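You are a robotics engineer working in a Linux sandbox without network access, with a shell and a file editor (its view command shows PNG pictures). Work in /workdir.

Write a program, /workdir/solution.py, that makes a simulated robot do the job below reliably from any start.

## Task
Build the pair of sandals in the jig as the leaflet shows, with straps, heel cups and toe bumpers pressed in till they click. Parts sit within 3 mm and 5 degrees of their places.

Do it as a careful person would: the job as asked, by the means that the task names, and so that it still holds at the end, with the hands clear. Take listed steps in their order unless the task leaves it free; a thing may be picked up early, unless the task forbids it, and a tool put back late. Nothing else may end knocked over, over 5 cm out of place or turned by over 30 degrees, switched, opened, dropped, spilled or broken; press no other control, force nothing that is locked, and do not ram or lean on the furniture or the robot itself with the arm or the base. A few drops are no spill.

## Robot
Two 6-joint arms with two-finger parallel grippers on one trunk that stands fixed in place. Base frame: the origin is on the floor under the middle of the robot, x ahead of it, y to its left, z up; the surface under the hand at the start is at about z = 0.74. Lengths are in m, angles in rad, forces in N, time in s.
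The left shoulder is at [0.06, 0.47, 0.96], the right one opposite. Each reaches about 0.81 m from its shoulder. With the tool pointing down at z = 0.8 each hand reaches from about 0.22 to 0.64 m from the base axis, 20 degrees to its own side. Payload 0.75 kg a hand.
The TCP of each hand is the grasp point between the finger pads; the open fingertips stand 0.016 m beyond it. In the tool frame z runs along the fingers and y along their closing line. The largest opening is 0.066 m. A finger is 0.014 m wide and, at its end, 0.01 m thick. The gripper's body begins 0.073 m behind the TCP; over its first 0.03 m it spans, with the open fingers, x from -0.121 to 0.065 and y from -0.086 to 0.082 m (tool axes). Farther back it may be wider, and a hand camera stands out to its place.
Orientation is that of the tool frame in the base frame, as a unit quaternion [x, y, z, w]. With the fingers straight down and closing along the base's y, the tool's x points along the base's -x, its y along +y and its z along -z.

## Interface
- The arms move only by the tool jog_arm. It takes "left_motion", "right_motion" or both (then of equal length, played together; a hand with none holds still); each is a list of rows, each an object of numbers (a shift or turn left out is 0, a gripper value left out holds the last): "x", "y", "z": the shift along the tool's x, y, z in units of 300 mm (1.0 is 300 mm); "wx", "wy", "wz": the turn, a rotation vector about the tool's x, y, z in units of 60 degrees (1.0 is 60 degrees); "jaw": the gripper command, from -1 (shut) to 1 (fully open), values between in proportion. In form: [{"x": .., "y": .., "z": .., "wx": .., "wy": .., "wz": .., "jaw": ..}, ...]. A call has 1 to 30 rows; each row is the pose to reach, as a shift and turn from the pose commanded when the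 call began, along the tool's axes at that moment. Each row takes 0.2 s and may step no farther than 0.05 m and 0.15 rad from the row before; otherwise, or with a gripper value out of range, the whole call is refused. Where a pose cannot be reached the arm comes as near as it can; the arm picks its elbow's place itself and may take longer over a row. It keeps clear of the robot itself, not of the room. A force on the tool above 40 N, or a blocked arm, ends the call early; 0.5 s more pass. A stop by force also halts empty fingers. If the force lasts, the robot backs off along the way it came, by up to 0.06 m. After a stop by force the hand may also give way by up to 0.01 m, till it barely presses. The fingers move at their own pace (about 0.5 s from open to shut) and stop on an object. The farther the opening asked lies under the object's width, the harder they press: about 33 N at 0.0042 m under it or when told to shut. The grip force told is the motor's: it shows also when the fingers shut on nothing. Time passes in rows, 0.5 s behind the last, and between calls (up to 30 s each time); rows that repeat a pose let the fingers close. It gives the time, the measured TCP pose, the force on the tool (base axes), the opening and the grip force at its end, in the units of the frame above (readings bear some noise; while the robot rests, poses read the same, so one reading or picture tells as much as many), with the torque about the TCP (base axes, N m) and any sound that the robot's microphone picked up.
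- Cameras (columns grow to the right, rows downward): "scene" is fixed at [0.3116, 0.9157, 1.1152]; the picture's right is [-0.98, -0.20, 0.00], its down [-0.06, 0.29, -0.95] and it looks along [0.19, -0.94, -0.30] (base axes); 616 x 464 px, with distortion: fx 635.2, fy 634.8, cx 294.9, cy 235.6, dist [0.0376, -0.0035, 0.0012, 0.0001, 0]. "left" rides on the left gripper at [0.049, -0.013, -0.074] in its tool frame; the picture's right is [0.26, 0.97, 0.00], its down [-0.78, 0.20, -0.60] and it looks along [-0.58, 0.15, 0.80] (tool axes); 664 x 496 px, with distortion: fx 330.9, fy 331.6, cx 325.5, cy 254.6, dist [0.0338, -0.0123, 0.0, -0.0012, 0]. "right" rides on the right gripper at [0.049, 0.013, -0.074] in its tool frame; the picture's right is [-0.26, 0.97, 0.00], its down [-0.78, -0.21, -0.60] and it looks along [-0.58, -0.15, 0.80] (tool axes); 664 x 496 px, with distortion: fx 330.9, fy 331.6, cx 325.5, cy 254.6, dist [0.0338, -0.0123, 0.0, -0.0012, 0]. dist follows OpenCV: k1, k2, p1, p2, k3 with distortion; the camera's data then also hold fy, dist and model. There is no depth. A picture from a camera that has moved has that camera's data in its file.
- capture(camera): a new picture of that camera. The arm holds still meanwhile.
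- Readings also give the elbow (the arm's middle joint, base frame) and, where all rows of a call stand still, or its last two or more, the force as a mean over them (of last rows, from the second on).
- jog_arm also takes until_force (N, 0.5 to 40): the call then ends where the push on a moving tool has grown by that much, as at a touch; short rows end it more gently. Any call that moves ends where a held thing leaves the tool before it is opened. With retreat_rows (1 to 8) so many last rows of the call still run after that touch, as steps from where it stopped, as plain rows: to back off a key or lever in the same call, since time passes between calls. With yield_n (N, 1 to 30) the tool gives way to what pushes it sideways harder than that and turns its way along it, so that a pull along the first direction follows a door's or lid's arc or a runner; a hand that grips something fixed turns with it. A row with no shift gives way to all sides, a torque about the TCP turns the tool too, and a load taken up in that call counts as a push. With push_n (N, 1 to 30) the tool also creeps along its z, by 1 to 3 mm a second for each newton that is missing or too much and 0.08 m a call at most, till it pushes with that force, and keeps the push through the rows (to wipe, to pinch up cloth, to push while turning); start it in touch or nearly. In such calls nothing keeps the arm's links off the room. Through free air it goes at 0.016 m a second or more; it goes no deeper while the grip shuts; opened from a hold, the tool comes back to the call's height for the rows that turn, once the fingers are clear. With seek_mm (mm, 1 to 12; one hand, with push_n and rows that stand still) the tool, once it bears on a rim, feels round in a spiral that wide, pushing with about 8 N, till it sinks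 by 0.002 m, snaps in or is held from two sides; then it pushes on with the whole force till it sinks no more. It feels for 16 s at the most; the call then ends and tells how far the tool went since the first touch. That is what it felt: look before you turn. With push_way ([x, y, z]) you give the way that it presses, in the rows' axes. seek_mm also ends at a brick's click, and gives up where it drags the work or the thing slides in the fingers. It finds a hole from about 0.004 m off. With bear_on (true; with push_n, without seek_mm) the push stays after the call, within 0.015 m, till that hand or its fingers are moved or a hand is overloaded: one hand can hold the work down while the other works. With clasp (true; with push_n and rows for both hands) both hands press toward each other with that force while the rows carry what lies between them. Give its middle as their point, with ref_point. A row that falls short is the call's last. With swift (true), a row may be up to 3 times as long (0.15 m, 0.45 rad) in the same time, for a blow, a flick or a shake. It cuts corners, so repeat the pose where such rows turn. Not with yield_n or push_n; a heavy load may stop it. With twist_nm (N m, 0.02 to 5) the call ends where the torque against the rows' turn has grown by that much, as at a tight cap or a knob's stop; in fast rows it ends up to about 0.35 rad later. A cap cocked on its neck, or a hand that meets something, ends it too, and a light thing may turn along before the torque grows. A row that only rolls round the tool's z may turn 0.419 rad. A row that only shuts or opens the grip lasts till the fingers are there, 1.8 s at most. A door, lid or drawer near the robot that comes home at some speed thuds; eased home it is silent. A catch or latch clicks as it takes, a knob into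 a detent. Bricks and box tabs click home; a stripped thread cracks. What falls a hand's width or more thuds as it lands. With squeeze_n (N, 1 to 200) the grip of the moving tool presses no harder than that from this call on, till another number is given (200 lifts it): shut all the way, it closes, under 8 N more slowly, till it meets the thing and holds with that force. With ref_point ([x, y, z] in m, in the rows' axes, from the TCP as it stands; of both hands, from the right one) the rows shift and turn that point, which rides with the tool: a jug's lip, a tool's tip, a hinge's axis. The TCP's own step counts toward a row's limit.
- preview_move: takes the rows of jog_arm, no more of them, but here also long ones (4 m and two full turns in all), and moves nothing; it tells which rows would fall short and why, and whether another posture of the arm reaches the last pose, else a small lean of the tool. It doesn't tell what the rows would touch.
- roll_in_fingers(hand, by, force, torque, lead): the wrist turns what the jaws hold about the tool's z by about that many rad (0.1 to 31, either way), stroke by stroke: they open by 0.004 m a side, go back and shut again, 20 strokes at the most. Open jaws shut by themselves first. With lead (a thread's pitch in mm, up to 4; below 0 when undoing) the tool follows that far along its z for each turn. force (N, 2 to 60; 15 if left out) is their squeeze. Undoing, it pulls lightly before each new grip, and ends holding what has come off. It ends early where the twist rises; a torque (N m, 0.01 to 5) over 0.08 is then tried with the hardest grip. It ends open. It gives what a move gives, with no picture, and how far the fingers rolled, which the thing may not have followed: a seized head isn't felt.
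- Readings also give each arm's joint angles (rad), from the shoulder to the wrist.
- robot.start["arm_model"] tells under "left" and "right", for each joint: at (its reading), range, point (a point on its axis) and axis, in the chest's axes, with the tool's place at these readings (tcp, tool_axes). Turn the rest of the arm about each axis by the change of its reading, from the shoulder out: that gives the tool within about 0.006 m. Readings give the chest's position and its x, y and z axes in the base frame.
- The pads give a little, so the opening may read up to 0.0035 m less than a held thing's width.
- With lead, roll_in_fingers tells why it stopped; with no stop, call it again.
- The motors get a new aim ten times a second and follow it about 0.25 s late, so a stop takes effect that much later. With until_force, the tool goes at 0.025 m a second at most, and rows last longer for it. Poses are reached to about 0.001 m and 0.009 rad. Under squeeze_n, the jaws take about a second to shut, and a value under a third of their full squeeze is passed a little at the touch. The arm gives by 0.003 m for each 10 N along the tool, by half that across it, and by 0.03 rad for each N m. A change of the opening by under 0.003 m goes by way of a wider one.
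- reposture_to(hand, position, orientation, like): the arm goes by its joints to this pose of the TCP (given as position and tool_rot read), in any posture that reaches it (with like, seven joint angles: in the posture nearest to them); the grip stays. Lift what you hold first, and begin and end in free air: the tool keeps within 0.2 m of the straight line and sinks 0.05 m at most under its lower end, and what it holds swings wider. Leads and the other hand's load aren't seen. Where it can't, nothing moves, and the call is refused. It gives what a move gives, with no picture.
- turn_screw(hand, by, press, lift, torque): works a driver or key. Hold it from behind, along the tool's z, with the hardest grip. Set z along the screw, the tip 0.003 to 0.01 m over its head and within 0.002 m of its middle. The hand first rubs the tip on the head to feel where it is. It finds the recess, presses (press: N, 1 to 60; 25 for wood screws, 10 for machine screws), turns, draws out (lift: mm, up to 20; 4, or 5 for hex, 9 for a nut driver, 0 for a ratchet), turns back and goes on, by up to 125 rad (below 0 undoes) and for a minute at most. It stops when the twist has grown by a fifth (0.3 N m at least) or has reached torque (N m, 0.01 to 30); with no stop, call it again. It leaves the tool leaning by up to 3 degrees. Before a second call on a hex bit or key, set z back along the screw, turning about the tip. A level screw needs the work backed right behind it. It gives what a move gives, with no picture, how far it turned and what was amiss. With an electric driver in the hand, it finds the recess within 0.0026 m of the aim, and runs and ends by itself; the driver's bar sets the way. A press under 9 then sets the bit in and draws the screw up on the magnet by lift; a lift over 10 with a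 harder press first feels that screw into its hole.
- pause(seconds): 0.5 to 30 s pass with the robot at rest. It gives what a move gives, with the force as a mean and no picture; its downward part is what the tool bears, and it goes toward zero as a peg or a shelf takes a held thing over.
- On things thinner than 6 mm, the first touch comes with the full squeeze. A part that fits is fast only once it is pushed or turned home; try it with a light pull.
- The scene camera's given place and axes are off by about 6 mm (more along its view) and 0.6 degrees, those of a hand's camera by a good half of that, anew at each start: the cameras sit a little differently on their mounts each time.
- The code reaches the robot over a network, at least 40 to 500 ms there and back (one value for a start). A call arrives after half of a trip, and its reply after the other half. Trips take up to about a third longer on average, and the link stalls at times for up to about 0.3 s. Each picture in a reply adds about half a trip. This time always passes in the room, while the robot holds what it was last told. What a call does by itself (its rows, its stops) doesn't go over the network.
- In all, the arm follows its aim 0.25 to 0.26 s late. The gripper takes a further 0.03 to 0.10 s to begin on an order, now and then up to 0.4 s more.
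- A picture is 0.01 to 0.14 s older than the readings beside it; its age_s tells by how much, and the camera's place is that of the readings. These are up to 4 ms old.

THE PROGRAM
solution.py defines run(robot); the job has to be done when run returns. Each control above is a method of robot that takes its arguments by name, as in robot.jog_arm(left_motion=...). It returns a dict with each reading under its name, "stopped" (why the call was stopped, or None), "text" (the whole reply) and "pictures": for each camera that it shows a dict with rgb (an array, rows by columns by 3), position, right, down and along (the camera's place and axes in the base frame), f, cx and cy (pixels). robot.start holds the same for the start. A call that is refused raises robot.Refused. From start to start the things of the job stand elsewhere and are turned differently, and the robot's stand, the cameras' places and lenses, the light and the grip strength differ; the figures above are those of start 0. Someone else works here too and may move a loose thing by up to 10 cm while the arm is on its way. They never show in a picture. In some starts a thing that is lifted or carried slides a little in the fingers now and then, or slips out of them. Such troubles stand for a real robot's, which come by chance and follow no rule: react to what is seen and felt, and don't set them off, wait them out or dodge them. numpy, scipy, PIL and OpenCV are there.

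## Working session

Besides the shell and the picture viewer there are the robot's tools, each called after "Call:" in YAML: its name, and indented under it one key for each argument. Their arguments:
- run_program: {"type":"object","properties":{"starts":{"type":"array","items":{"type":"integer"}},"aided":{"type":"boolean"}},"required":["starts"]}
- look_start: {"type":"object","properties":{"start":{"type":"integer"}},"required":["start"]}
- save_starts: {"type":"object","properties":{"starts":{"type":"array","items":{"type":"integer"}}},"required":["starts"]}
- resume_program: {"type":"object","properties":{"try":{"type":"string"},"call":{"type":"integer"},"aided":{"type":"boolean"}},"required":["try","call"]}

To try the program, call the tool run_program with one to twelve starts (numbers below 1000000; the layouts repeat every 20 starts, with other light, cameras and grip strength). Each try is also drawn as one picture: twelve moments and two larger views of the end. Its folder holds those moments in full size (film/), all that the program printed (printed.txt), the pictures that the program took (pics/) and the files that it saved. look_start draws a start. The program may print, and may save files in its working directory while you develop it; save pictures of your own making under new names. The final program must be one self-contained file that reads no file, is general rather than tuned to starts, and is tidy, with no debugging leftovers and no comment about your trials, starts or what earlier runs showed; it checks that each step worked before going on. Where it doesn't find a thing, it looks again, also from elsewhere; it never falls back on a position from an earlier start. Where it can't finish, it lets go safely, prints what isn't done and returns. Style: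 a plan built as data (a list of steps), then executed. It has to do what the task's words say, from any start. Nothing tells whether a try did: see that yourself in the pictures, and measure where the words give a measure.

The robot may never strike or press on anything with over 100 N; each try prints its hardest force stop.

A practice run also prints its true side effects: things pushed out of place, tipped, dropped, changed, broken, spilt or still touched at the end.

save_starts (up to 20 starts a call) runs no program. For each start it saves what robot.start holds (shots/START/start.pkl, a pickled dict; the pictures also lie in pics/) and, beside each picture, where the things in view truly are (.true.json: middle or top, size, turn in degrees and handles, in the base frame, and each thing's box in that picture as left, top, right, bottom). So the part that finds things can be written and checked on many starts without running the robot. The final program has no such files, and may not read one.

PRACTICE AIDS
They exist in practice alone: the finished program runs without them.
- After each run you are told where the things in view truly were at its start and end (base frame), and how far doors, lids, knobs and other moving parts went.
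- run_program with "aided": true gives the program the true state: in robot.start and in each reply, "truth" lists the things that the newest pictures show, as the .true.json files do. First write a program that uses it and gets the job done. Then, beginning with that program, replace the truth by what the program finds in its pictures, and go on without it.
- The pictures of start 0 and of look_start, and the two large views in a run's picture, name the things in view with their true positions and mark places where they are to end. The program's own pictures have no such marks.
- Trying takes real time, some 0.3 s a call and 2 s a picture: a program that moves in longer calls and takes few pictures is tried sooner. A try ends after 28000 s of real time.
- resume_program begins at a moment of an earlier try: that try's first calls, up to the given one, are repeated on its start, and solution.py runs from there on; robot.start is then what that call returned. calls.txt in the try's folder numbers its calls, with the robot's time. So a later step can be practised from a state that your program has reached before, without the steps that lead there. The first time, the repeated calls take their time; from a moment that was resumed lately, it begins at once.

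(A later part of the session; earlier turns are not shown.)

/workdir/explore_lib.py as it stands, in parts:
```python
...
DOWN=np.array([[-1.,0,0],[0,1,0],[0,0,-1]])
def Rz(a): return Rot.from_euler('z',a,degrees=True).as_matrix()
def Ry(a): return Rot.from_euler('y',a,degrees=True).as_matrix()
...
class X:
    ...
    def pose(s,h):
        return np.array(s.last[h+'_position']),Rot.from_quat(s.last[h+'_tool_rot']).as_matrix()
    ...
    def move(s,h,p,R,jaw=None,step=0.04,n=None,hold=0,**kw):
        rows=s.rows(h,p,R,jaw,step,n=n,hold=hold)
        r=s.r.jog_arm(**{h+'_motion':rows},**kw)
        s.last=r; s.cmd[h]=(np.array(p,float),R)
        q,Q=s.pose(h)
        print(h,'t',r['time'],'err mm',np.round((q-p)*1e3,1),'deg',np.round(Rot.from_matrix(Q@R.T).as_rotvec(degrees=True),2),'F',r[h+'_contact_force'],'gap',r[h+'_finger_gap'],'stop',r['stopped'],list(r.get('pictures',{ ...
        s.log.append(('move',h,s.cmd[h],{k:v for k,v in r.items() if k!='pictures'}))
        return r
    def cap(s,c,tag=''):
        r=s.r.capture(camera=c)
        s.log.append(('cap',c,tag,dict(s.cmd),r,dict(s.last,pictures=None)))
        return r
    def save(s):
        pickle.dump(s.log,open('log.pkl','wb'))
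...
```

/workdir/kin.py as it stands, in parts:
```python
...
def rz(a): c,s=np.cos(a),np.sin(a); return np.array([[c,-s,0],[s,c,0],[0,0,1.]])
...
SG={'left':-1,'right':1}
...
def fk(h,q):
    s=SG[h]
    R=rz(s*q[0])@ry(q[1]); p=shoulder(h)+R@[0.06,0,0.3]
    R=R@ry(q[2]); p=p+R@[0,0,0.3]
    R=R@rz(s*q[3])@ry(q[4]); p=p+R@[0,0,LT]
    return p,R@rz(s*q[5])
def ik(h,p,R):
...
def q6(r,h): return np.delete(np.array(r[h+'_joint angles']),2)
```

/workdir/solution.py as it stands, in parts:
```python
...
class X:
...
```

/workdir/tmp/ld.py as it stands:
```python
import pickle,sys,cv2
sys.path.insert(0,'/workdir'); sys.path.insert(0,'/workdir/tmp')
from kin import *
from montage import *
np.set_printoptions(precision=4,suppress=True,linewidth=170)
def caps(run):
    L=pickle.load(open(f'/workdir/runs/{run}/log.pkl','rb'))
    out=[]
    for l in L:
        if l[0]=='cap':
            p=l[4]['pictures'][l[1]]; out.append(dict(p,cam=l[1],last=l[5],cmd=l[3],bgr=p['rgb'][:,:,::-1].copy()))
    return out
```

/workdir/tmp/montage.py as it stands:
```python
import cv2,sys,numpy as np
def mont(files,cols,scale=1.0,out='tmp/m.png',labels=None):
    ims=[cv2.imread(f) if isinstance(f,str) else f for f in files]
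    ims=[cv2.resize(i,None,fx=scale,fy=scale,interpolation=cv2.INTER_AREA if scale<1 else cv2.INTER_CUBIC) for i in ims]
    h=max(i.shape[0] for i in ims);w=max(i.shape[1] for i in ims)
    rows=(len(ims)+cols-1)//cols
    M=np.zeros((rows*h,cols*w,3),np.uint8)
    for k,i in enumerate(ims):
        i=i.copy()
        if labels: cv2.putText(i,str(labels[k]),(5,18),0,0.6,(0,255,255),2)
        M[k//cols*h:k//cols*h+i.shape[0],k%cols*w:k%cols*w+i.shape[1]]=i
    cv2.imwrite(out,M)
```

View /workdir/tmp/m1.png

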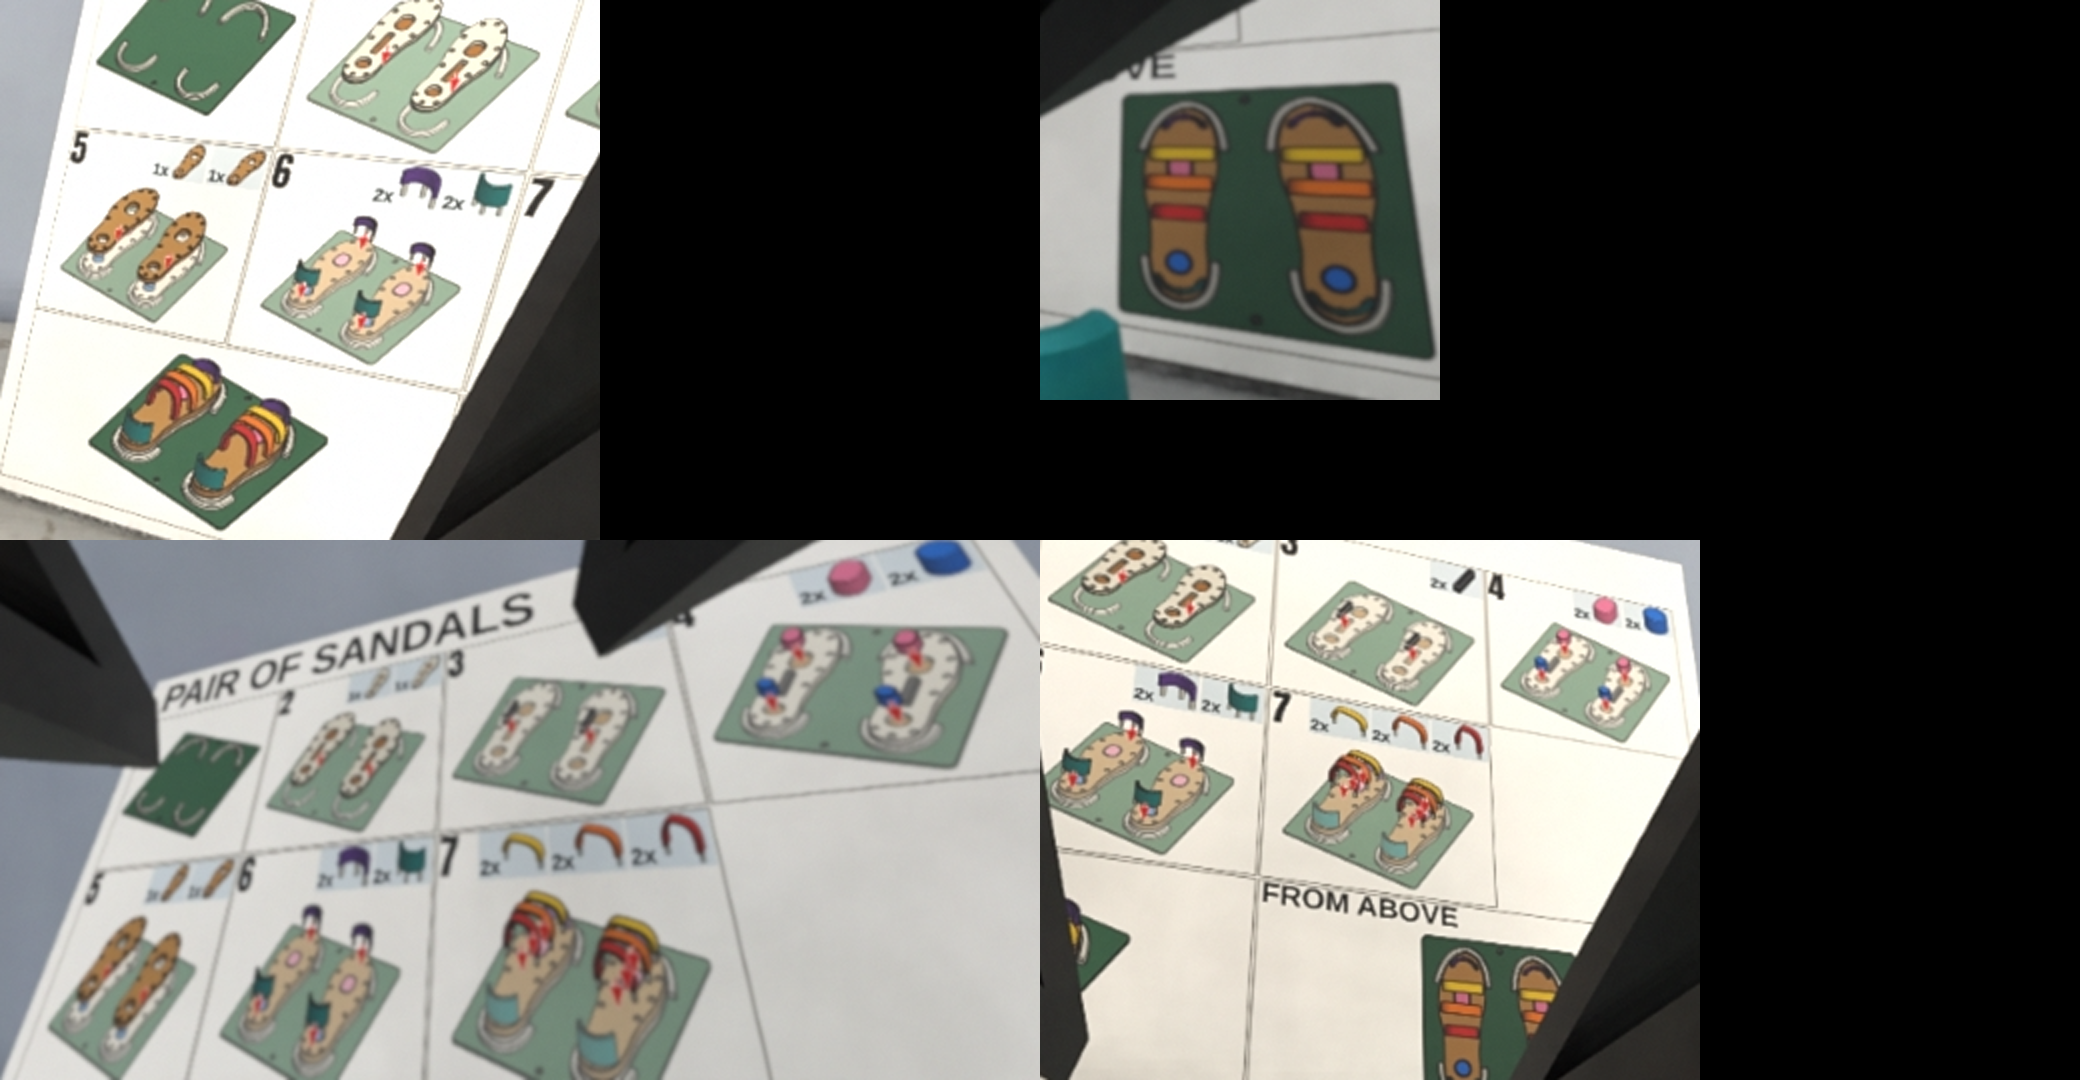

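View /workdir/tmp/m2.png

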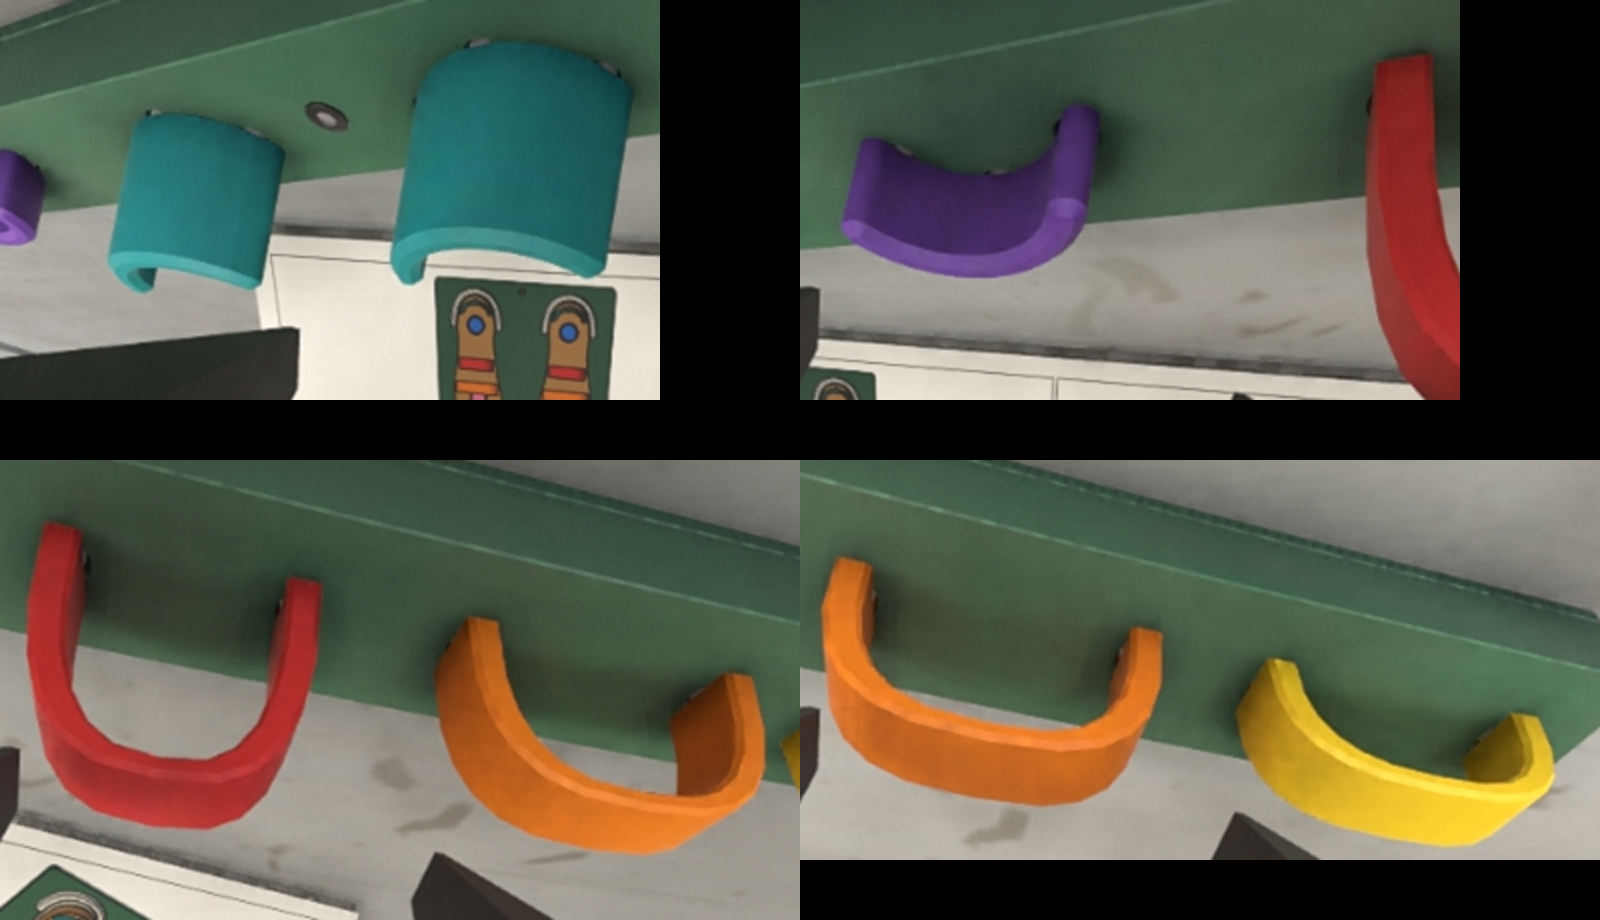

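```bash
cd /workdir
cat > tmp/geo.py <<'E'
from ld import *
from scipy.optimize import least_squares
def K(c): return np.array([[c['f'],0,c['cx']],[0,c['fy'],c['cy']],[0,0,1.]])
def campose(c):
    R=np.array([c['right'],c['down'],c['along']]).T
    return np.array(c['position']),Rot.from_matrix(R).as_matrix()
def proj(c,pose,P):
    p,R=pose; X=(np.asarray(P)-p)@R
    x=X[...,0]/X[...,2];y=X[...,1]/X[...,2]; k1,k2,p1,p2,_=c['dist']; r=x*x+y*y; d=1+k1*r+k2*r*r
    return np.stack([c['f']*(x*d+2*p1*x*y+p2*(r+2*x*x))+c['cx'],c['fy']*(y*d+p1*(r+2*y*y)+2*p2*x*y)+c['cy']],-1)
def back(c,pose,uv,z):
    n=cv2.undistortPoints(np.array(uv,float).reshape(-1,1,2),K(c),np.array(c['dist'],float)).reshape(-1,2)
    d=np.c_[n,np.ones(len(n))]@pose[1].T
    return pose[0]+d*((z-pose[0][2])/d[:,2])[:,None]
def ortho(c,pose,x0,x1,y0,y1,z,res=0.00025):
    xs=np.arange(x0,x1,res); ys=np.arange(y1,y0,-res)
    G=np.stack(np.broadcast_arrays(xs[None,:],ys[:,None],z),-1)
    uv=proj(c,pose,G).astype(np.float32)
    return cv2.remap(c['bgr'],uv[...,0],uv[...,1],cv2.INTER_CUBIC)
E
python3 - <<'E'
import sys; sys.path.insert(0,'/workdir/tmp')
from geo import *
C=caps('003_start0')
mont([ortho(C[i],campose(C[i]),0.35,0.62,0.09,0.19,0.752,0.0004) for i in (4,6,7,9)]+[ortho(C[i],campose(C[i]),0.35,0.62,-0.283,-0.183,0.752,0.0004) for i in (32,34,35,37)],2,1,'tmp/m1.png')
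E
```

```text
(no output)
```

View /workdir/tmp/m1.png

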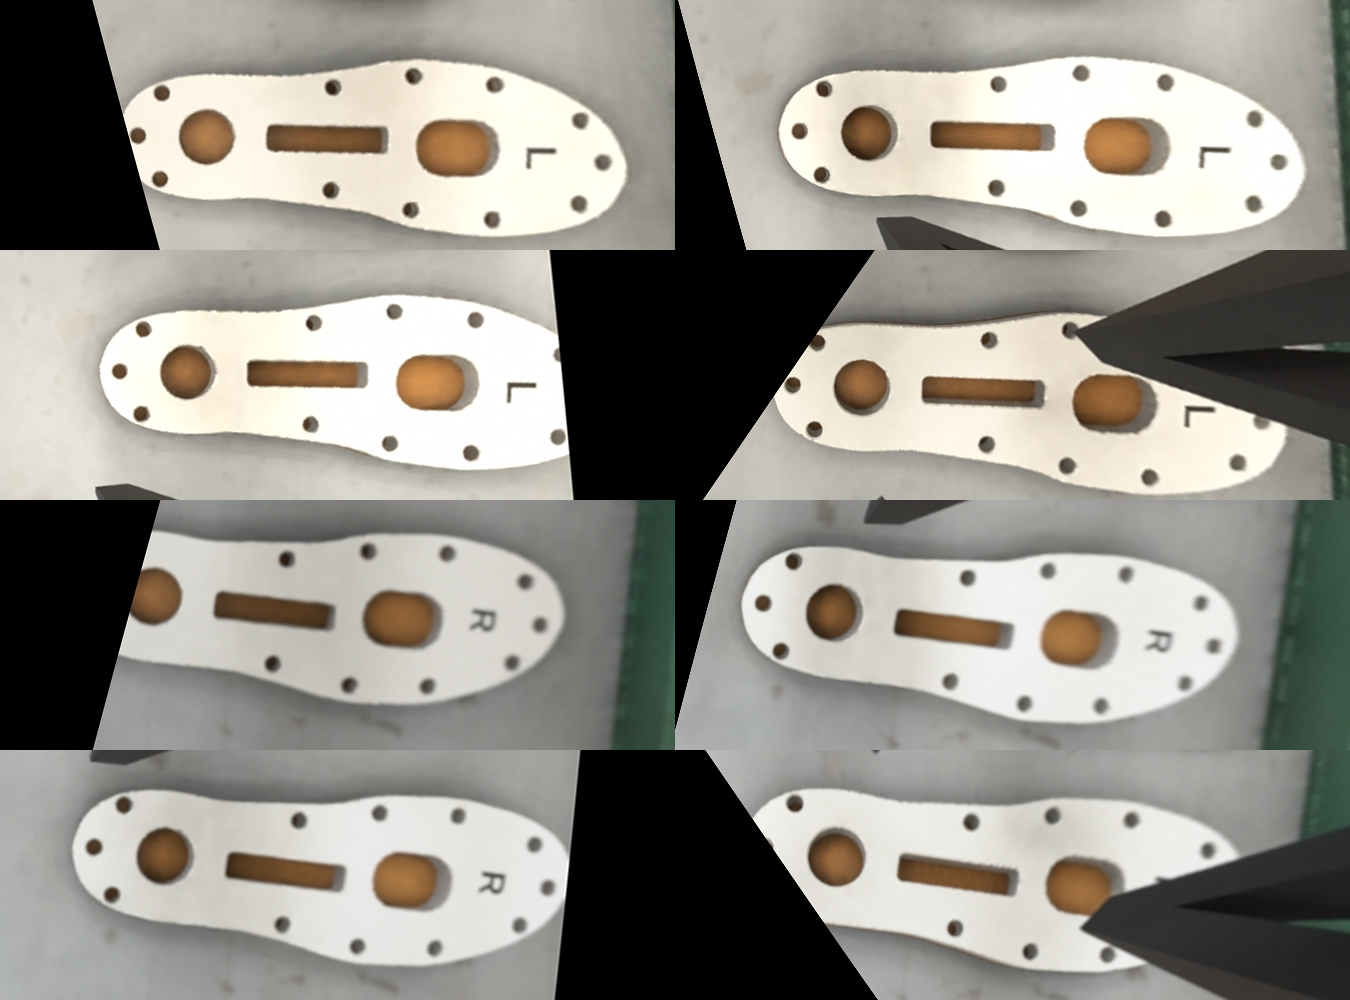

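```bash
cd /workdir; cat > tmp/ba1.py <<'E'
from geo import *
C=caps('003_start0')
# initial holes in sole frame (left), mm
px=np.array([[799,131],[824,89],[821,175],[998,84],[996,188],[1081,73],[1078,208],[1165,82],[1163,218],[1254,119],[1253,203],[1278,161]],float)
w=np.c_[0.35+(px[:,0]-675)*0.0004,0.19-px[:,1]*0.0004]
c0=(w[0]+w[-1])/2; a=np.arctan2(*(w[-1]-w[0])[::-1])
H=((w-c0)@rz(a)[:2,:2]); H*=0.186/ (H[-1,0]-H[0,0])
print(H*1e3,np.degrees(a))
soles=[(0.487,0.14,-4,1),(0.445,0.25,-10,1),(0.482,-0.233,-4,-1),(0.48,-0.358,10,-1)]
def world(H,s): return np.c_[(H*[1,s[3]])@rz(np.radians(s[2]))[:2,:2].T+s[:2],np.full(len(H),0.752)]
obs=[]
for i,c in enumerate(C):
    for k,s in enumerate(soles):
        if (c['cam']=='left')!=(s[3]>0): continue
        res=0.00025; x0,y1=s[0]-0.14,s[1]+0.08
        o=ortho(c,campose(c),x0,x0+0.28,y1-0.16,y1,0.752,res)
        g=cv2.GaussianBlur(o[...,2].astype(np.float32),(0,0),1)
        bg=cv2.morphologyEx(g,cv2.MORPH_CLOSE,cv2.getStructuringElement(2,(41,41)))
        bg=cv2.medianBlur(o[...,2],61).astype(np.float32)
        m=(g<0.8*bg).astype(np.uint8)
        B=[]
        for ct in cv2.findContours(m,cv2.RETR_LIST,cv2.CHAIN_APPROX_NONE)[0]:
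            if len(ct)<40: continue
            (cx,cy),(d1,d2),_=cv2.fitEllipse(ct)
            if 19<d1 and d2<34 and d2/d1<1.3 and cv2.contourArea(ct)>0.92*np.pi/4*d1*d2: B.append((x0+cx*res,y1-cy*res))
        if len(B)<4: continue
        B=np.array(B); W=world(H,s)[:,:2]
        best=None
        for b in B:
            for ww in W:
                t=b-ww
                if np.linalg.norm(t)>0.03: continue
                d=np.linalg.norm(W[:,None]+t-B[None],axis=2); sc=np.maximum(0,1-d.min(1)/0.009).sum()
                if best is None or sc>best[0]: best=(sc,d)
        if best is None: continue
        d=best[1]; ok=np.where(d.min(1)<0.008)[0]
        if len(ok)<4: continue
        for j in ok:
            obs.append((i,k,j,*proj(c,campose(c),np.r_[B[d[j].argmin()],0.752])))
obs=np.array(obs); ids=[int(i) for i in np.unique(obs[:,0]) if (obs[:,0]==i).sum()>=6]
obs=obs[np.isin(obs[:,0],ids)]
print(len(obs),ids)
def unpack(x):
    Hh=x[:24].reshape(12,2); S=[(s[0]+d[0],s[1]+d[1],s[2]+np.degrees(d[2]),s[3]) for s,d in zip(soles,x[24:36].reshape(4,3))]
    P={}
    for n,i in enumerate(ids):
        p,R=campose(C[i]); d=x[36+6*n:42+6*n]; P[i]=(p+d[:3],Rot.from_rotvec(d[3:]).as_matrix()@R)
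    return Hh,S,P
def f(x):
    Hh,S,P=unpack(x); W=np.array([world(Hh,s) for s in S]); r=[]
    for i in ids:
        o=obs[obs[:,0]==i]; r.append((proj(C[i],P[i],W[o[:,1].astype(int),o[:,2].astype(int)])-o[:,3:]).ravel())
    r+=[(x[24:36].reshape(4,3)/[.001,.001,.01]).ravel()*.3,(Hh[0]-[-.093,0])*1e4,(Hh[-1]-[.093,0])*1e4,(x[36:].reshape(-1,6)/[.02,.02,.02,.1,.1,.1]).ravel()*.3]
    return np.concatenate(r)
x=np.r_[H.ravel(),np.zeros(12+6*len(ids))]
s=least_squares(f,x,loss='soft_l1',f_scale=0.3,x_scale=0.01,max_nfev=60)
r=f(s.x)[:2*len(obs)]; print('med',np.median(abs(r)),r.std())
Hh,S,P=unpack(s.x); print(Hh*1e3,np.array(S))
for i in ids:
    c=C[i];h=c['cam'];p,R=campose(c); pt,Rt=fk(h,q6(c['last'],h)); dR=P[i][1]@R.T
    tcp=P[i][0]+dR@(pt-p)
    print(i,h,(obs[:,0]==i).sum(),'tcp err',np.round((tcp-pt)*1e3,1),'rot',np.round(Rot.from_matrix(dR).as_rotvec(degrees=True),2),np.round(q6(c['last'],h),2))
pickle.dump((Hh,S,P),open('tmp/ba1.pkl','wb'))
E
cd tmp; ln -sf /workdir/tmp tmp 2>/dev/null; time python3 ba1.py
```

```text
[[-93.       0.    ]
 [-84.3477  16.8509]
 [-83.4247 -16.4859]
 [-17.167   23.    ]
 [-15.4212 -17.2748]
 [ 14.6702  29.2654]
 [ 16.7802 -23.0242]
 [ 47.3788  27.8191]
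 [ 49.8998 -24.833 ]
 [ 82.6995  15.6639]
 [ 84.3477 -16.8509]
 [ 93.      -0.    ]] -3.5837811879932544
406 [3, 4, 5, 6, 7, 9, 10, 11, 12, 13, 14, 16, 17, 25, 26, 28, 31, 32, 33, 34, 35, 37, 38, 39, 40, 41, 42, 44, 45]
med 0.07381538586544423 0.18043406646689245
[[-93.       0.001 ]
 [-84.1668  18.0714]
 [-82.7584 -17.3108]
 [-14.4678  24.4099]
 [-12.7946 -17.5731]
 [ 17.3186  30.7421]
 [ 19.4712 -23.3811]
 [ 49.4298  28.9533]
 [ 51.5775 -25.1019]
 [ 83.4209  16.5945]
 [ 84.7818 -16.5088]
 [ 93.       0.4252]] [[ 0.4885  0.1402 -3.9505  1.    ]
 [ 0.442   0.249  -9.86    1.    ]
 [ 0.4843 -0.2334 -4.6358 -1.    ]
 [ 0.4753 -0.3582  8.6816 -1.    ]]
3 left 16 tcp err [1.1 7.  5.2] rot [ 0.97  2.86 -0.73] [0.82 1.11 0.43 0.   1.62 1.68]
4 left 21 tcp err [-2.8  8.8  5.7] rot [ 0.49  2.71 -0.35] [0.7  0.67 1.16 0.   1.35 0.7 ]
5 left 16 tcp err [-3.1 12.2  2.1] rot [1.68 2.41 0.37] [ 0.7   0.68  1.29 -0.19  1.02  0.78]
6 left 21 tcp err [-2.2  7.9  4.8] rot [0.77 2.6  0.02] [0.74 0.65 1.45 0.   1.08 0.74]
7 left 18 tcp err [0.3 5.3 9.8] rot [-0.82  2.64 -0.48] [0.68 0.77 1.23 0.22 1.44 0.62]
9 left 12 tcp err [ 1.5 11.2  2.9] rot [ 0.68  1.96 -0.07] [ 0.68  0.63  1.46  0.04  0.92 -0.21]
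10 left 19 tcp err [-3.5  4.1  5.3] rot [ 0.39  2.84 -0.24] [0.64 0.65 1.31 0.   1.21 1.5 ]
11 left 9 tcp err [-10.1   6.    3.2] rot [ 0.36  1.5  -0.07] [0.51 0.45 1.53 0.   1.2  0.51]
12 left 11 tcp err [-7.7  9.8  2.4] rot [1.45 2.12 0.65] [ 0.51  0.47  1.64 -0.17  0.83  0.61]
13 left 10 tcp err [-7.2  6.   4.4] rot [0.32 2.6  0.19] [ 0.54  0.46  1.77 -0.    0.94  0.55]
14 left 12 tcp err [-3.4  3.5 10.2] rot [-0.91  2.46 -0.09] [0.5  0.57 1.59 0.17 1.31 0.43]
16 left 19 tcp err [-3.7  9.6  2.5] rot [0.05 1.8  0.1 ] [ 0.48  0.46  1.77  0.09  0.8  -0.45]
17 left 8 tcp err [-8.4  1.4  5.2] rot [ 0.45  2.66 -0.1 ] [0.44 0.47 1.62 0.   1.07 1.3 ]
25 right 13 tcp err [11.5 -0.4  0.4] rot [-3.24 -2.16 -0.94] [0.73 0.72 1.04 0.   1.4  0.72]
26 right 8 tcp err [11.   0.   3.2] rot [-2.44 -1.95 -0.66] [ 0.74  0.74  1.17 -0.2   1.07  0.83]
28 right 6 tcp err [11.4 -0.4 -0.2] rot [-1.31 -1.74 -0.48] [0.73 0.84 1.1  0.23 1.49 0.68]
31 right 18 tcp err [ 9.4 -0.8  0. ] rot [-3.27 -2.12 -0.38] [ 0.68  0.72  1.18 -0.    1.27  1.54]
32 right 19 tcp err [ 4.9 -0.1  0.1] rot [-3.45 -1.57 -0.1 ] [ 0.54  0.48  1.48 -0.    1.22  0.55]
33 right 15 tcp err [ 3.7 -1.1  2.3] rot [-3.47 -1.38  0.19] [ 0.54  0.49  1.59 -0.18  0.86  0.64]
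34 right 17 tcp err [ 5.2  1.9 -0.7] rot [-2.98 -1.4   0.68] [0.58 0.49 1.73 0.   0.96 0.58]
35 right 20 tcp err [ 2.6 -0.4 -1.6] rot [-3.1  -1.37  0.38] [0.53 0.6  1.54 0.18 1.32 0.46]
37 right 8 tcp err [ 4.   0.  -0.6] rot [-2.31 -1.34  0.78] [ 0.51  0.48  1.73  0.08  0.81 -0.41]
38 right 17 tcp err [ 2.3 -2.   0.9] rot [-3.48 -1.32  0.19] [0.47 0.49 1.58 0.   1.1  1.34]
39 right 13 tcp err [-4.1 -2.3  1.2] rot [-3.52 -0.88  0.17] [ 0.28  0.32  1.72 -0.    1.12  0.28]
40 right 12 tcp err [-4.2 -0.5  1. ] rot [-3.57 -0.69  0.77] [ 0.28  0.35  1.83 -0.1   0.72  0.35]
41 right 12 tcp err [-3.7 -0.2  1.5] rot [-2.75 -0.52  1.11] [0.29 0.35 1.97 0.   0.84 0.3 ]
42 right 12 tcp err [-3.1 -2.1 -0.5] rot [-2.95 -0.5   0.87] [0.27 0.47 1.79 0.09 1.24 0.22]
44 right 16 tcp err [-4.5  0.   0.3] rot [-3.27 -0.53  0.92] [ 0.22  0.36  1.93  0.15  0.76 -0.75]
45 right 8 tcp err [-5.4 -5.4 -0.1] rot [-1.48  0.13  0.48] [ 0.2   0.38  1.77 -0.    1.01  1.07]
real	1m53.204s
user	1m32.597s
sys	0m27.640s
```

```bash
cd /workdir; rm -f tmp/tmp; cat >> kin.py <<'E'
def jac(h,q):
    p,R=fk(h,q); J=np.zeros((6,6))
    for i in range(6):
        d=np.array(q,float); d[i]+=1e-6; p2,R2=fk(h,d); W=R2@R.T
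        J[:3,i]=(p2-p)*1e6; J[3:,i]=np.array([W[2,1],W[0,2],W[1,0]])*1e6
    return J
E
export OMP_NUM_THREADS=1; python3 - <<'E'
import sys; sys.path.insert(0,'/workdir/tmp')
from geo import *
L=pickle.load(open('/workdir/runs/003_start0/log.pkl','rb'))
for h in('left','right'):
    D=[]
    for l in L:
        if l[0]=='move' and l[1]==h:
            r=l[3]; qc=ik(h,*l[2]); q=q6(r,h); tau=jac(h,q).T@np.r_[r[h+'_contact_force'],r[h+'_torque']]
            D.append(np.r_[qc,q,tau])
    D=np.array(D); qc,q,tau=D[:,:6],D[:,6:12],D[:,12:]
    a=q[:,1]+q[:,2]
    tz=np.array([fk(h,x)[1][:,2] for x in q]); rad=tz[:,0]*np.cos(SG[h]*q[:,0])+tz[:,1]*np.sin(SG[h]*q[:,0])
    G=np.c_[np.sin(q[:,1]+0.197),np.sin(a),rad,np.ones(len(q))]
    for j in range(6):
        A=np.c_[tau[:,j],G if j in(1,2) else G[:,2:] if j==4 else G[:,3:]]
        w=np.linalg.lstsq(A,(q-qc)[:,j],rcond=None)[0]; 
        print(h,j,'1/w',1/w[0],w*1e3,'res',((q-qc)[:,j]-A@w).std()*1e3,'raw',(q-qc)[:,j].std()*1e3,'tau range',np.percentile(tau[:,j],[5,95]))
E
```

```text
left 0 1/w 117.67674680308536 [ 8.4979 -0.2398] res 4.279583284277573 raw 5.961032609444177 tau range [-0.6313  0.9331]
left 1 1/w 355.570869067759 [ 2.8124 -6.1625 20.9967 13.4036  6.3491] res 12.144658214302847 raw 12.384191955947792 tau range [-0.6652  1.093 ]
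left 2 1/w 352.21764294663706 [  2.8392  13.4765 -17.1888  -3.6968  12.1961] res 5.945876800054664 raw 7.063143312778157 tau range [-1.6818  1.869 ]
left 3 1/w 80.16400774757234 [12.4744  2.927 ] res 5.52898881813186 raw 5.738881678673335 tau range [-0.1358  0.2315]
left 4 1/w 3036.4617073143922 [ 0.3293 12.2781  0.0524] res 5.066340229869449 raw 5.438578775734849 tau range [-1.5596  1.4165]
left 5 1/w 12.278380022438629 [81.444  -1.6059] res 5.94228558977798 raw 7.493564498310607 tau range [-0.0837  0.0853]
right 0 1/w 311.2512613136512 [3.2128 0.1836] res 3.591747369267902 raw 3.7015589214017477 tau range [-0.4528  0.309 ]
right 1 1/w 126.89543951919195 [ 7.8805 -3.6462  1.4893  7.5213 19.8228] res 10.828695590370227 raw 11.90441401539748 tau range [-1.0021  1.1484]
right 2 1/w 212.51269455487184 [ 4.7056 11.4716  2.9255  7.7897 -4.1115] res 6.652111632443302 raw 9.506638117063009 tau range [-1.471   1.9262]
right 3 1/w -771.9061268647781 [-1.2955  0.8087] res 4.919525404458181 raw 4.921861732453271 tau range [-0.1862  0.1667]
right 4 1/w 4200.784160235809 [ 0.2381  3.2833 -0.7971] res 5.026190841985263 raw 5.127185035549818 tau range [-1.1581  1.2801]
right 5 1/w 9.904359229973243 [100.9656  -0.3481] res 5.834514581815035 raw 7.107064120188789 tau range [-0.0594  0.0602]
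```

```bash
cd /workdir; export OMP_NUM_THREADS=1; cat > tmp/cal1.py <<'E'
from geo import *
C=caps('003_start0'); Hh,S,P=pickle.load(open('/workdir/tmp/ba1.pkl','rb'))
for i in range(0,20,3):
    d=pickle.load(open(f'/workdir/shots/{i}/start.pkl','rb'))
    for h in('left','right'):
        p,R=campose(d['pictures'][h]); pt=np.array(d[h+'_position']);Rt=Rot.from_quat(d[h+'_tool_rot']).as_matrix(); p2,R2=fk(h,q6(d,h))
        print(i,h,np.round(Rt.T@(p-pt)*1e3,1),np.round(R2.T@(p-p2)*1e3,1),np.round(Rot.from_matrix(R2.T@R).as_rotvec(degrees=True),2),end=' | ')
    print()
out={}
for h in('left','right'):
    I=[i for i in range(len(C)) if C[i]['cam']==h]
    M=[(fk(h,q6(C[i]['last'],h)),campose(C[i])) for i in I]
    t=np.array([R.T@(c[0]-p) for (p,R),c in M]); Rm=Rot.from_matrix([R.T@c[1] for (p,R),c in M])
    print(h,t.mean(0),t.std(0),Rm.mean().as_rotvec(degrees=True),Rm.as_rotvec(degrees=True).std(0))
    t=t.mean(0);Rm=Rm.mean().as_matrix()
    I=[i for i in P if C[i]['cam']==h]
    def f(x):
        r=[]
        for i in I:
            p,R=fk(h,q6(C[i]['last'],h)+x[:6]); pc=p+R@(t+x[6:9]); Rc=R@Rm@Rot.from_rotvec(x[9:12]).as_matrix()
            r+=[(pc-P[i][0])*1e3,Rot.from_matrix(Rc@P[i][1].T).as_rotvec(degrees=True)*2]
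        return np.concatenate(r+[x[:6]/.05,x[6:9]/.003,x[9:12]/.006])
    s=least_squares(f,np.zeros(12),loss='soft_l1'); print(s.x); print(np.round(f(s.x)[:-12].reshape(-1,6).std(0),2))
    out[h]=s.x
E
python3 tmp/cal1.py
```

```text
0 left [ 47.8 -12.4 -72.9] [ 48.5 -12.1 -73. ] [-31.23 -24.    72.4 ] | 0 right [ 48.8  14.3 -73.2] [ 48.3  13.8 -73.3] [-25.71 -33.44 100.75] | 
3 left [ 48.1 -12.3 -73.4] [ 48.8 -12.4 -73.8] [-31.07 -24.05  72.24] | 3 right [ 49.4  12.7 -74.2] [ 49.   11.9 -74.5] [-25.75 -33.38 100.86] | 
6 left [ 48.7 -10.4 -74.1] [ 49.5 -11.  -74.1] [-31.28 -23.99  72.42] | 6 right [ 48.1  13.4 -72.9] [ 48.2  12.2 -73. ] [-25.63 -33.4  100.85] | 
9 left [ 47.9 -11.8 -74.2] [ 48.3 -11.3 -73.4] [-31.06 -23.99  72.26] | 9 right [ 47.9  12.8 -74. ] [ 48.4  13.2 -73.9] [-25.78 -33.49 100.78] | 
12 left [ 48.2 -14.6 -71.8] [ 49.  -13.8 -72.9] [-31.34 -23.81  72.44] | 12 right [ 48.6  12.  -74.5] [ 48.3  12.5 -75. ] [-25.8  -33.45 100.85] | 
15 left [ 49.6 -11.5 -73.6] [ 50.2 -11.4 -73.9] [-31.2  -23.97  72.43] | 15 right [ 47.8  12.6 -73.8] [ 48.7  12.1 -73.5] [-25.7  -33.46 100.81] | 
18 left [ 46.5 -12.5 -74.5] [ 47.7 -12.9 -74.5] [-31.19 -24.04  72.33] | 18 right [ 47.4  12.9 -74.7] [ 47.9  13.3 -74. ] [-25.76 -33.43 100.96] | 
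left [ 0.0486 -0.012  -0.0741] [0.0005 0.0004 0.0007] [-31.1902 -24.0123  72.3634] [0.0649 0.0632 0.094 ]
[-0.022   0.0039 -0.0119  0.0249  0.045  -0.0333  0.0043 -0.0008 -0.003  -0.0026  0.0045  0.0038]
[2.64 0.7  0.64 0.54 0.63 0.19]
right [ 0.049   0.0122 -0.0739] [0.0007 0.0007 0.0008] [-25.6776 -33.4051 100.8525] [0.0844 0.0729 0.0734]
[ 0.0088 -0.0037  0.0038 -0.0595  0.0061  0.0332 -0.0019  0.0059  0.0004 -0.003  -0.0031 -0.0025]
[5.23 1.78 1.31 1.63 0.37 0.37]
```

```bash
cd /workdir; export OMP_NUM_THREADS=1; python3 - <<'E'
import re
s=open('/workdir/tmp/ba1.py').read()
s=s.replace("(Hh[0]-[-.093,0])*1e4,(Hh[-1]-[.093,0])*1e4,","[(Hh[-1,0]-Hh[0,0]-.186)*1e4,(Hh[3,0]-Hh[4,0]+Hh[5,0]-Hh[6,0]+Hh[7,0]-Hh[8,0])*1e4],")
s=s.replace("x=np.r_[H.ravel(),","x=np.r_[(H@rz(np.radians(2.3))[:2,:2]).ravel(),")
s=s.replace("(x[24:36].reshape(4,3)/[.001,.001,.01]).ravel()*.3","(x[24:36].reshape(4,3)/[.0003,.0003,.005]).ravel()*.1")
s=s.replace("loss='soft_l1',f_scale=0.3,x_scale=0.01,max_nfev=60","x_scale='jac',method='lm',max_nfev=3000").replace("'tmp/ba1.pkl'","'/workdir/tmp/ba1.pkl'")
s=s.replace("    print(i,h,(obs","    if 0:print(i,h,(obs").replace("print(H*1e3,np.degrees(a))","")
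open('/workdir/tmp/ba1.py','w').write(s)
E
time python3 tmp/ba1.py; python3 tmp/cal1.py | tail -6
```

```text
406 [3, 4, 5, 6, 7, 9, 10, 11, 12, 13, 14, 16, 17, 25, 26, 28, 31, 32, 33, 34, 35, 37, 38, 39, 40, 41, 42, 44, 45]
med 0.06890195288812606 0.13837418274078245
[[-92.6993  -0.3559]
 [-83.1836  17.384 ]
 [-83.1578 -18.0437]
 [-13.2425  21.0342]
 [-13.1941 -21.011 ]
 [ 18.8171  26.1577]
 [ 18.7863 -28.0597]
 [ 50.849   23.1374]
 [ 50.8321 -31.0239]
 [ 84.3464   9.4427]
 [ 84.3856 -23.715 ]
 [ 93.3003  -7.095 ]] [[ 0.4872  0.1397 -3.755   1.    ]
 [ 0.4448  0.2502 -9.6371  1.    ]
 [ 0.482  -0.233  -4.1049 -1.    ]
 [ 0.48   -0.3581  9.1952 -1.    ]]
left [ 0.0486 -0.012  -0.0741] [0.0005 0.0004 0.0007] [-31.1902 -24.0123  72.3634] [0.0649 0.0632 0.094 ]
[-0.0143  0.0184 -0.032   0.0207  0.0516 -0.0586  0.0049  0.0007 -0.005  -0.0013  0.0037  0.003 ]
[0.93 1.01 0.35 0.46 0.22 0.26]
right [ 0.049   0.0122 -0.0739] [0.0007 0.0007 0.0008] [-25.6776 -33.4051 100.8525] [0.0844 0.0729 0.0734]
[ 0.0277  0.0086 -0.011  -0.0708  0.0075  0.0094 -0.0009  0.0017 -0.0012 -0.0002 -0.0019 -0.0016]
[2.4  0.84 0.42 0.37 0.21 0.22]
real	1m6.833s
user	0m34.145s
sys	0m31.523s
```

```bash
cd /workdir; cat >> explore_lib.py <<'E'
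    OFF={'left':np.array([-0.0143,0.0184,-0.032,0.0207,0.0516,-0.0586]),'right':np.array([0.0277,0.0086,-0.011,-0.0708,0.0075,0.0094])}
    def true(s,h): return fk(h,q6(s.last,h)+s.OFF[h])
    def to(s,h,p,R,it=2,jaw=None,step=0.03,**kw):
        if not hasattr(s,'bias'): s.bias={'left':np.array([0,.012,.005,0,0,0]),'right':np.array([0,.012,.005,0,0,0])}
        D=np.array([.006,.011,.005,.002,.001,.006])
        qt=ik(h,p,R)
        if qt is None: print('unreach',p); return
        qt=qt-s.OFF[h]
        for k in range(it):
            e=qt-q6(s.last,h); sg=np.where(abs(e)>0.002,np.sign(e),0)
            qc=qt-s.bias[h]+D*sg
            rows=s.rows(h,*fk(h,qc),jaw,step,hold=1)
            r=s.r.jog_arm(**{h+'_motion':rows},**kw); s.last=r; s.cmd[h]=fk(h,qc)
            s.log.append(('move',h,s.cmd[h],{k:v for k,v in r.items() if k!='pictures'}))
            if r['stopped'] or 'reach' in r['text']: print('STOP',r['text']); s.cmd[h]=s.pose(h); break
            s.bias[h]+=0.6*abs(sg)*(q6(r,h)-qt)
        a,A=s.true(h)
        print(h,r['time'],'to',np.round(p,3),'err',np.round((a-p)*1e3,1),np.round(Rot.from_matrix(A@R.T).as_rotvec(degrees=True),1),'F',r[h+'_contact_force'],'gap',r[h+'_finger_gap'],r[h+'_finger_force'],[k for k in r if 'sound' in k or 'hear' in k])
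    def grip(s,h,jaw,**kw):
        return s.move(h,*s.cmd[h],jaw=jaw,n=1,hold=3,**kw)
E
cat kin.py > solution.py; grep -v "^def R[xyz]" explore_lib.py >> solution.py; cat >> solution.py <<'E'
def run(robot):
    x=X(robot)
    x.to('left',[0.40,0.25,0.95],DOWN,1)
    # finger pictures over the table
    x.to('right',[0.38,-0.30,0.90],DOWN,1)
    for j in (1,0.5,0,-0.5,-1):
        x.grip('left',j); x.cap('left','gap'); x.grip('right',j); x.cap('right','gap')
    # press test on the jig plate with shut fingers
    R=Ry(-20)@DOWN
    x.to('right',[0.45,-0.06,0.80],R,2)
    x.to('right',[0.45,-0.06,0.77],R,3); x.cap('right','hover')
    x.log.append(('mark','press'))
    p,Q=x.cmd['right']
    for dz in list(range(4,45,4)):
        r=x.move('right',p-[0,0,dz/1000],Q,hold=1); print(q6(r,'right'),np.round(x.true('right')[0]*1e3,1))
        if r['stopped']: print(r['text']); break
        if dz in(16,28,40): x.cap('right','press')
    x.move('right',p-[0,0,0.024],Q,hold=1)
    for d in [(0,4),(0,8),(0,12),(0,16),(0,24),(0,0),(0,-12),(0,0),(4,0),(8,0),(12,0),(16,0),(0,0),(-12,0)]:
        r=x.move('right',p+np.array([d[0],d[1],-24])/1000,Q,hold=1); print(d,q6(r,'right'),np.round(x.true('right')[0]*1e3,1))
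    x.move('right',p+[0,0,0.04],Q)
    x.to('right',[0.45,-0.12,0.87],R,1,jaw=1)
    x.log.append(('mark','pick'))
    for name,xx,y,zg,t,w in (('cup',0.647,-0.093,0.787,38,0.047),('bumper',0.634,-0.176,0.772,25,0.044),('instep',0.64,-0.259,0.782,20,0.049),('toe',0.64,-0.425,0.770,20,0.061)):
        R=Ry(-t)@DOWN; p=np.array([xx,y,zg])-R[:,2]*0.010
        x.to('right',p+[-0.03,0,0.06],R,1,jaw=1)
        x.to('right',p+[-0.01,0,0.03],R,3); x.cap('right',name+' hover')
        x.to('right',p,R,3); x.cap('right',name+' at')
        x.grip('right',-1); x.cap('right',name+' grip')
        x.to('right',p+[0,0,0.012],R,1);x.to('right',p+[0,0,0.035],R,1); x.cap('right',name+' lifted')
        x.to('right',[0.46,-0.09,0.87],R,1); x.cap('right',name+' shown')
        x.to('left',[0.44,0.0,0.87],Rz(-65)@Ry(-35)@DOWN,1,jaw=1); x.cap('left',name+' side')
        x.to('left',[0.40,0.15,0.93],Rz(-20)@Ry(-15)@DOWN,1)
        x.to('right',[0.55,y,0.86],R,1)
        x.to('right',p+[0,0,0.024],R,4); x.cap('right',name+' back')
        x.to('right',p+[0,0,0.012],R,1);x.to('right',p,R,1); x.cap('right',name+' in')
        x.grip('right',1)
        x.to('right',p+[-0.02,0,0.05],R,1)
    x.save()
E
```

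```text
(no output)
```

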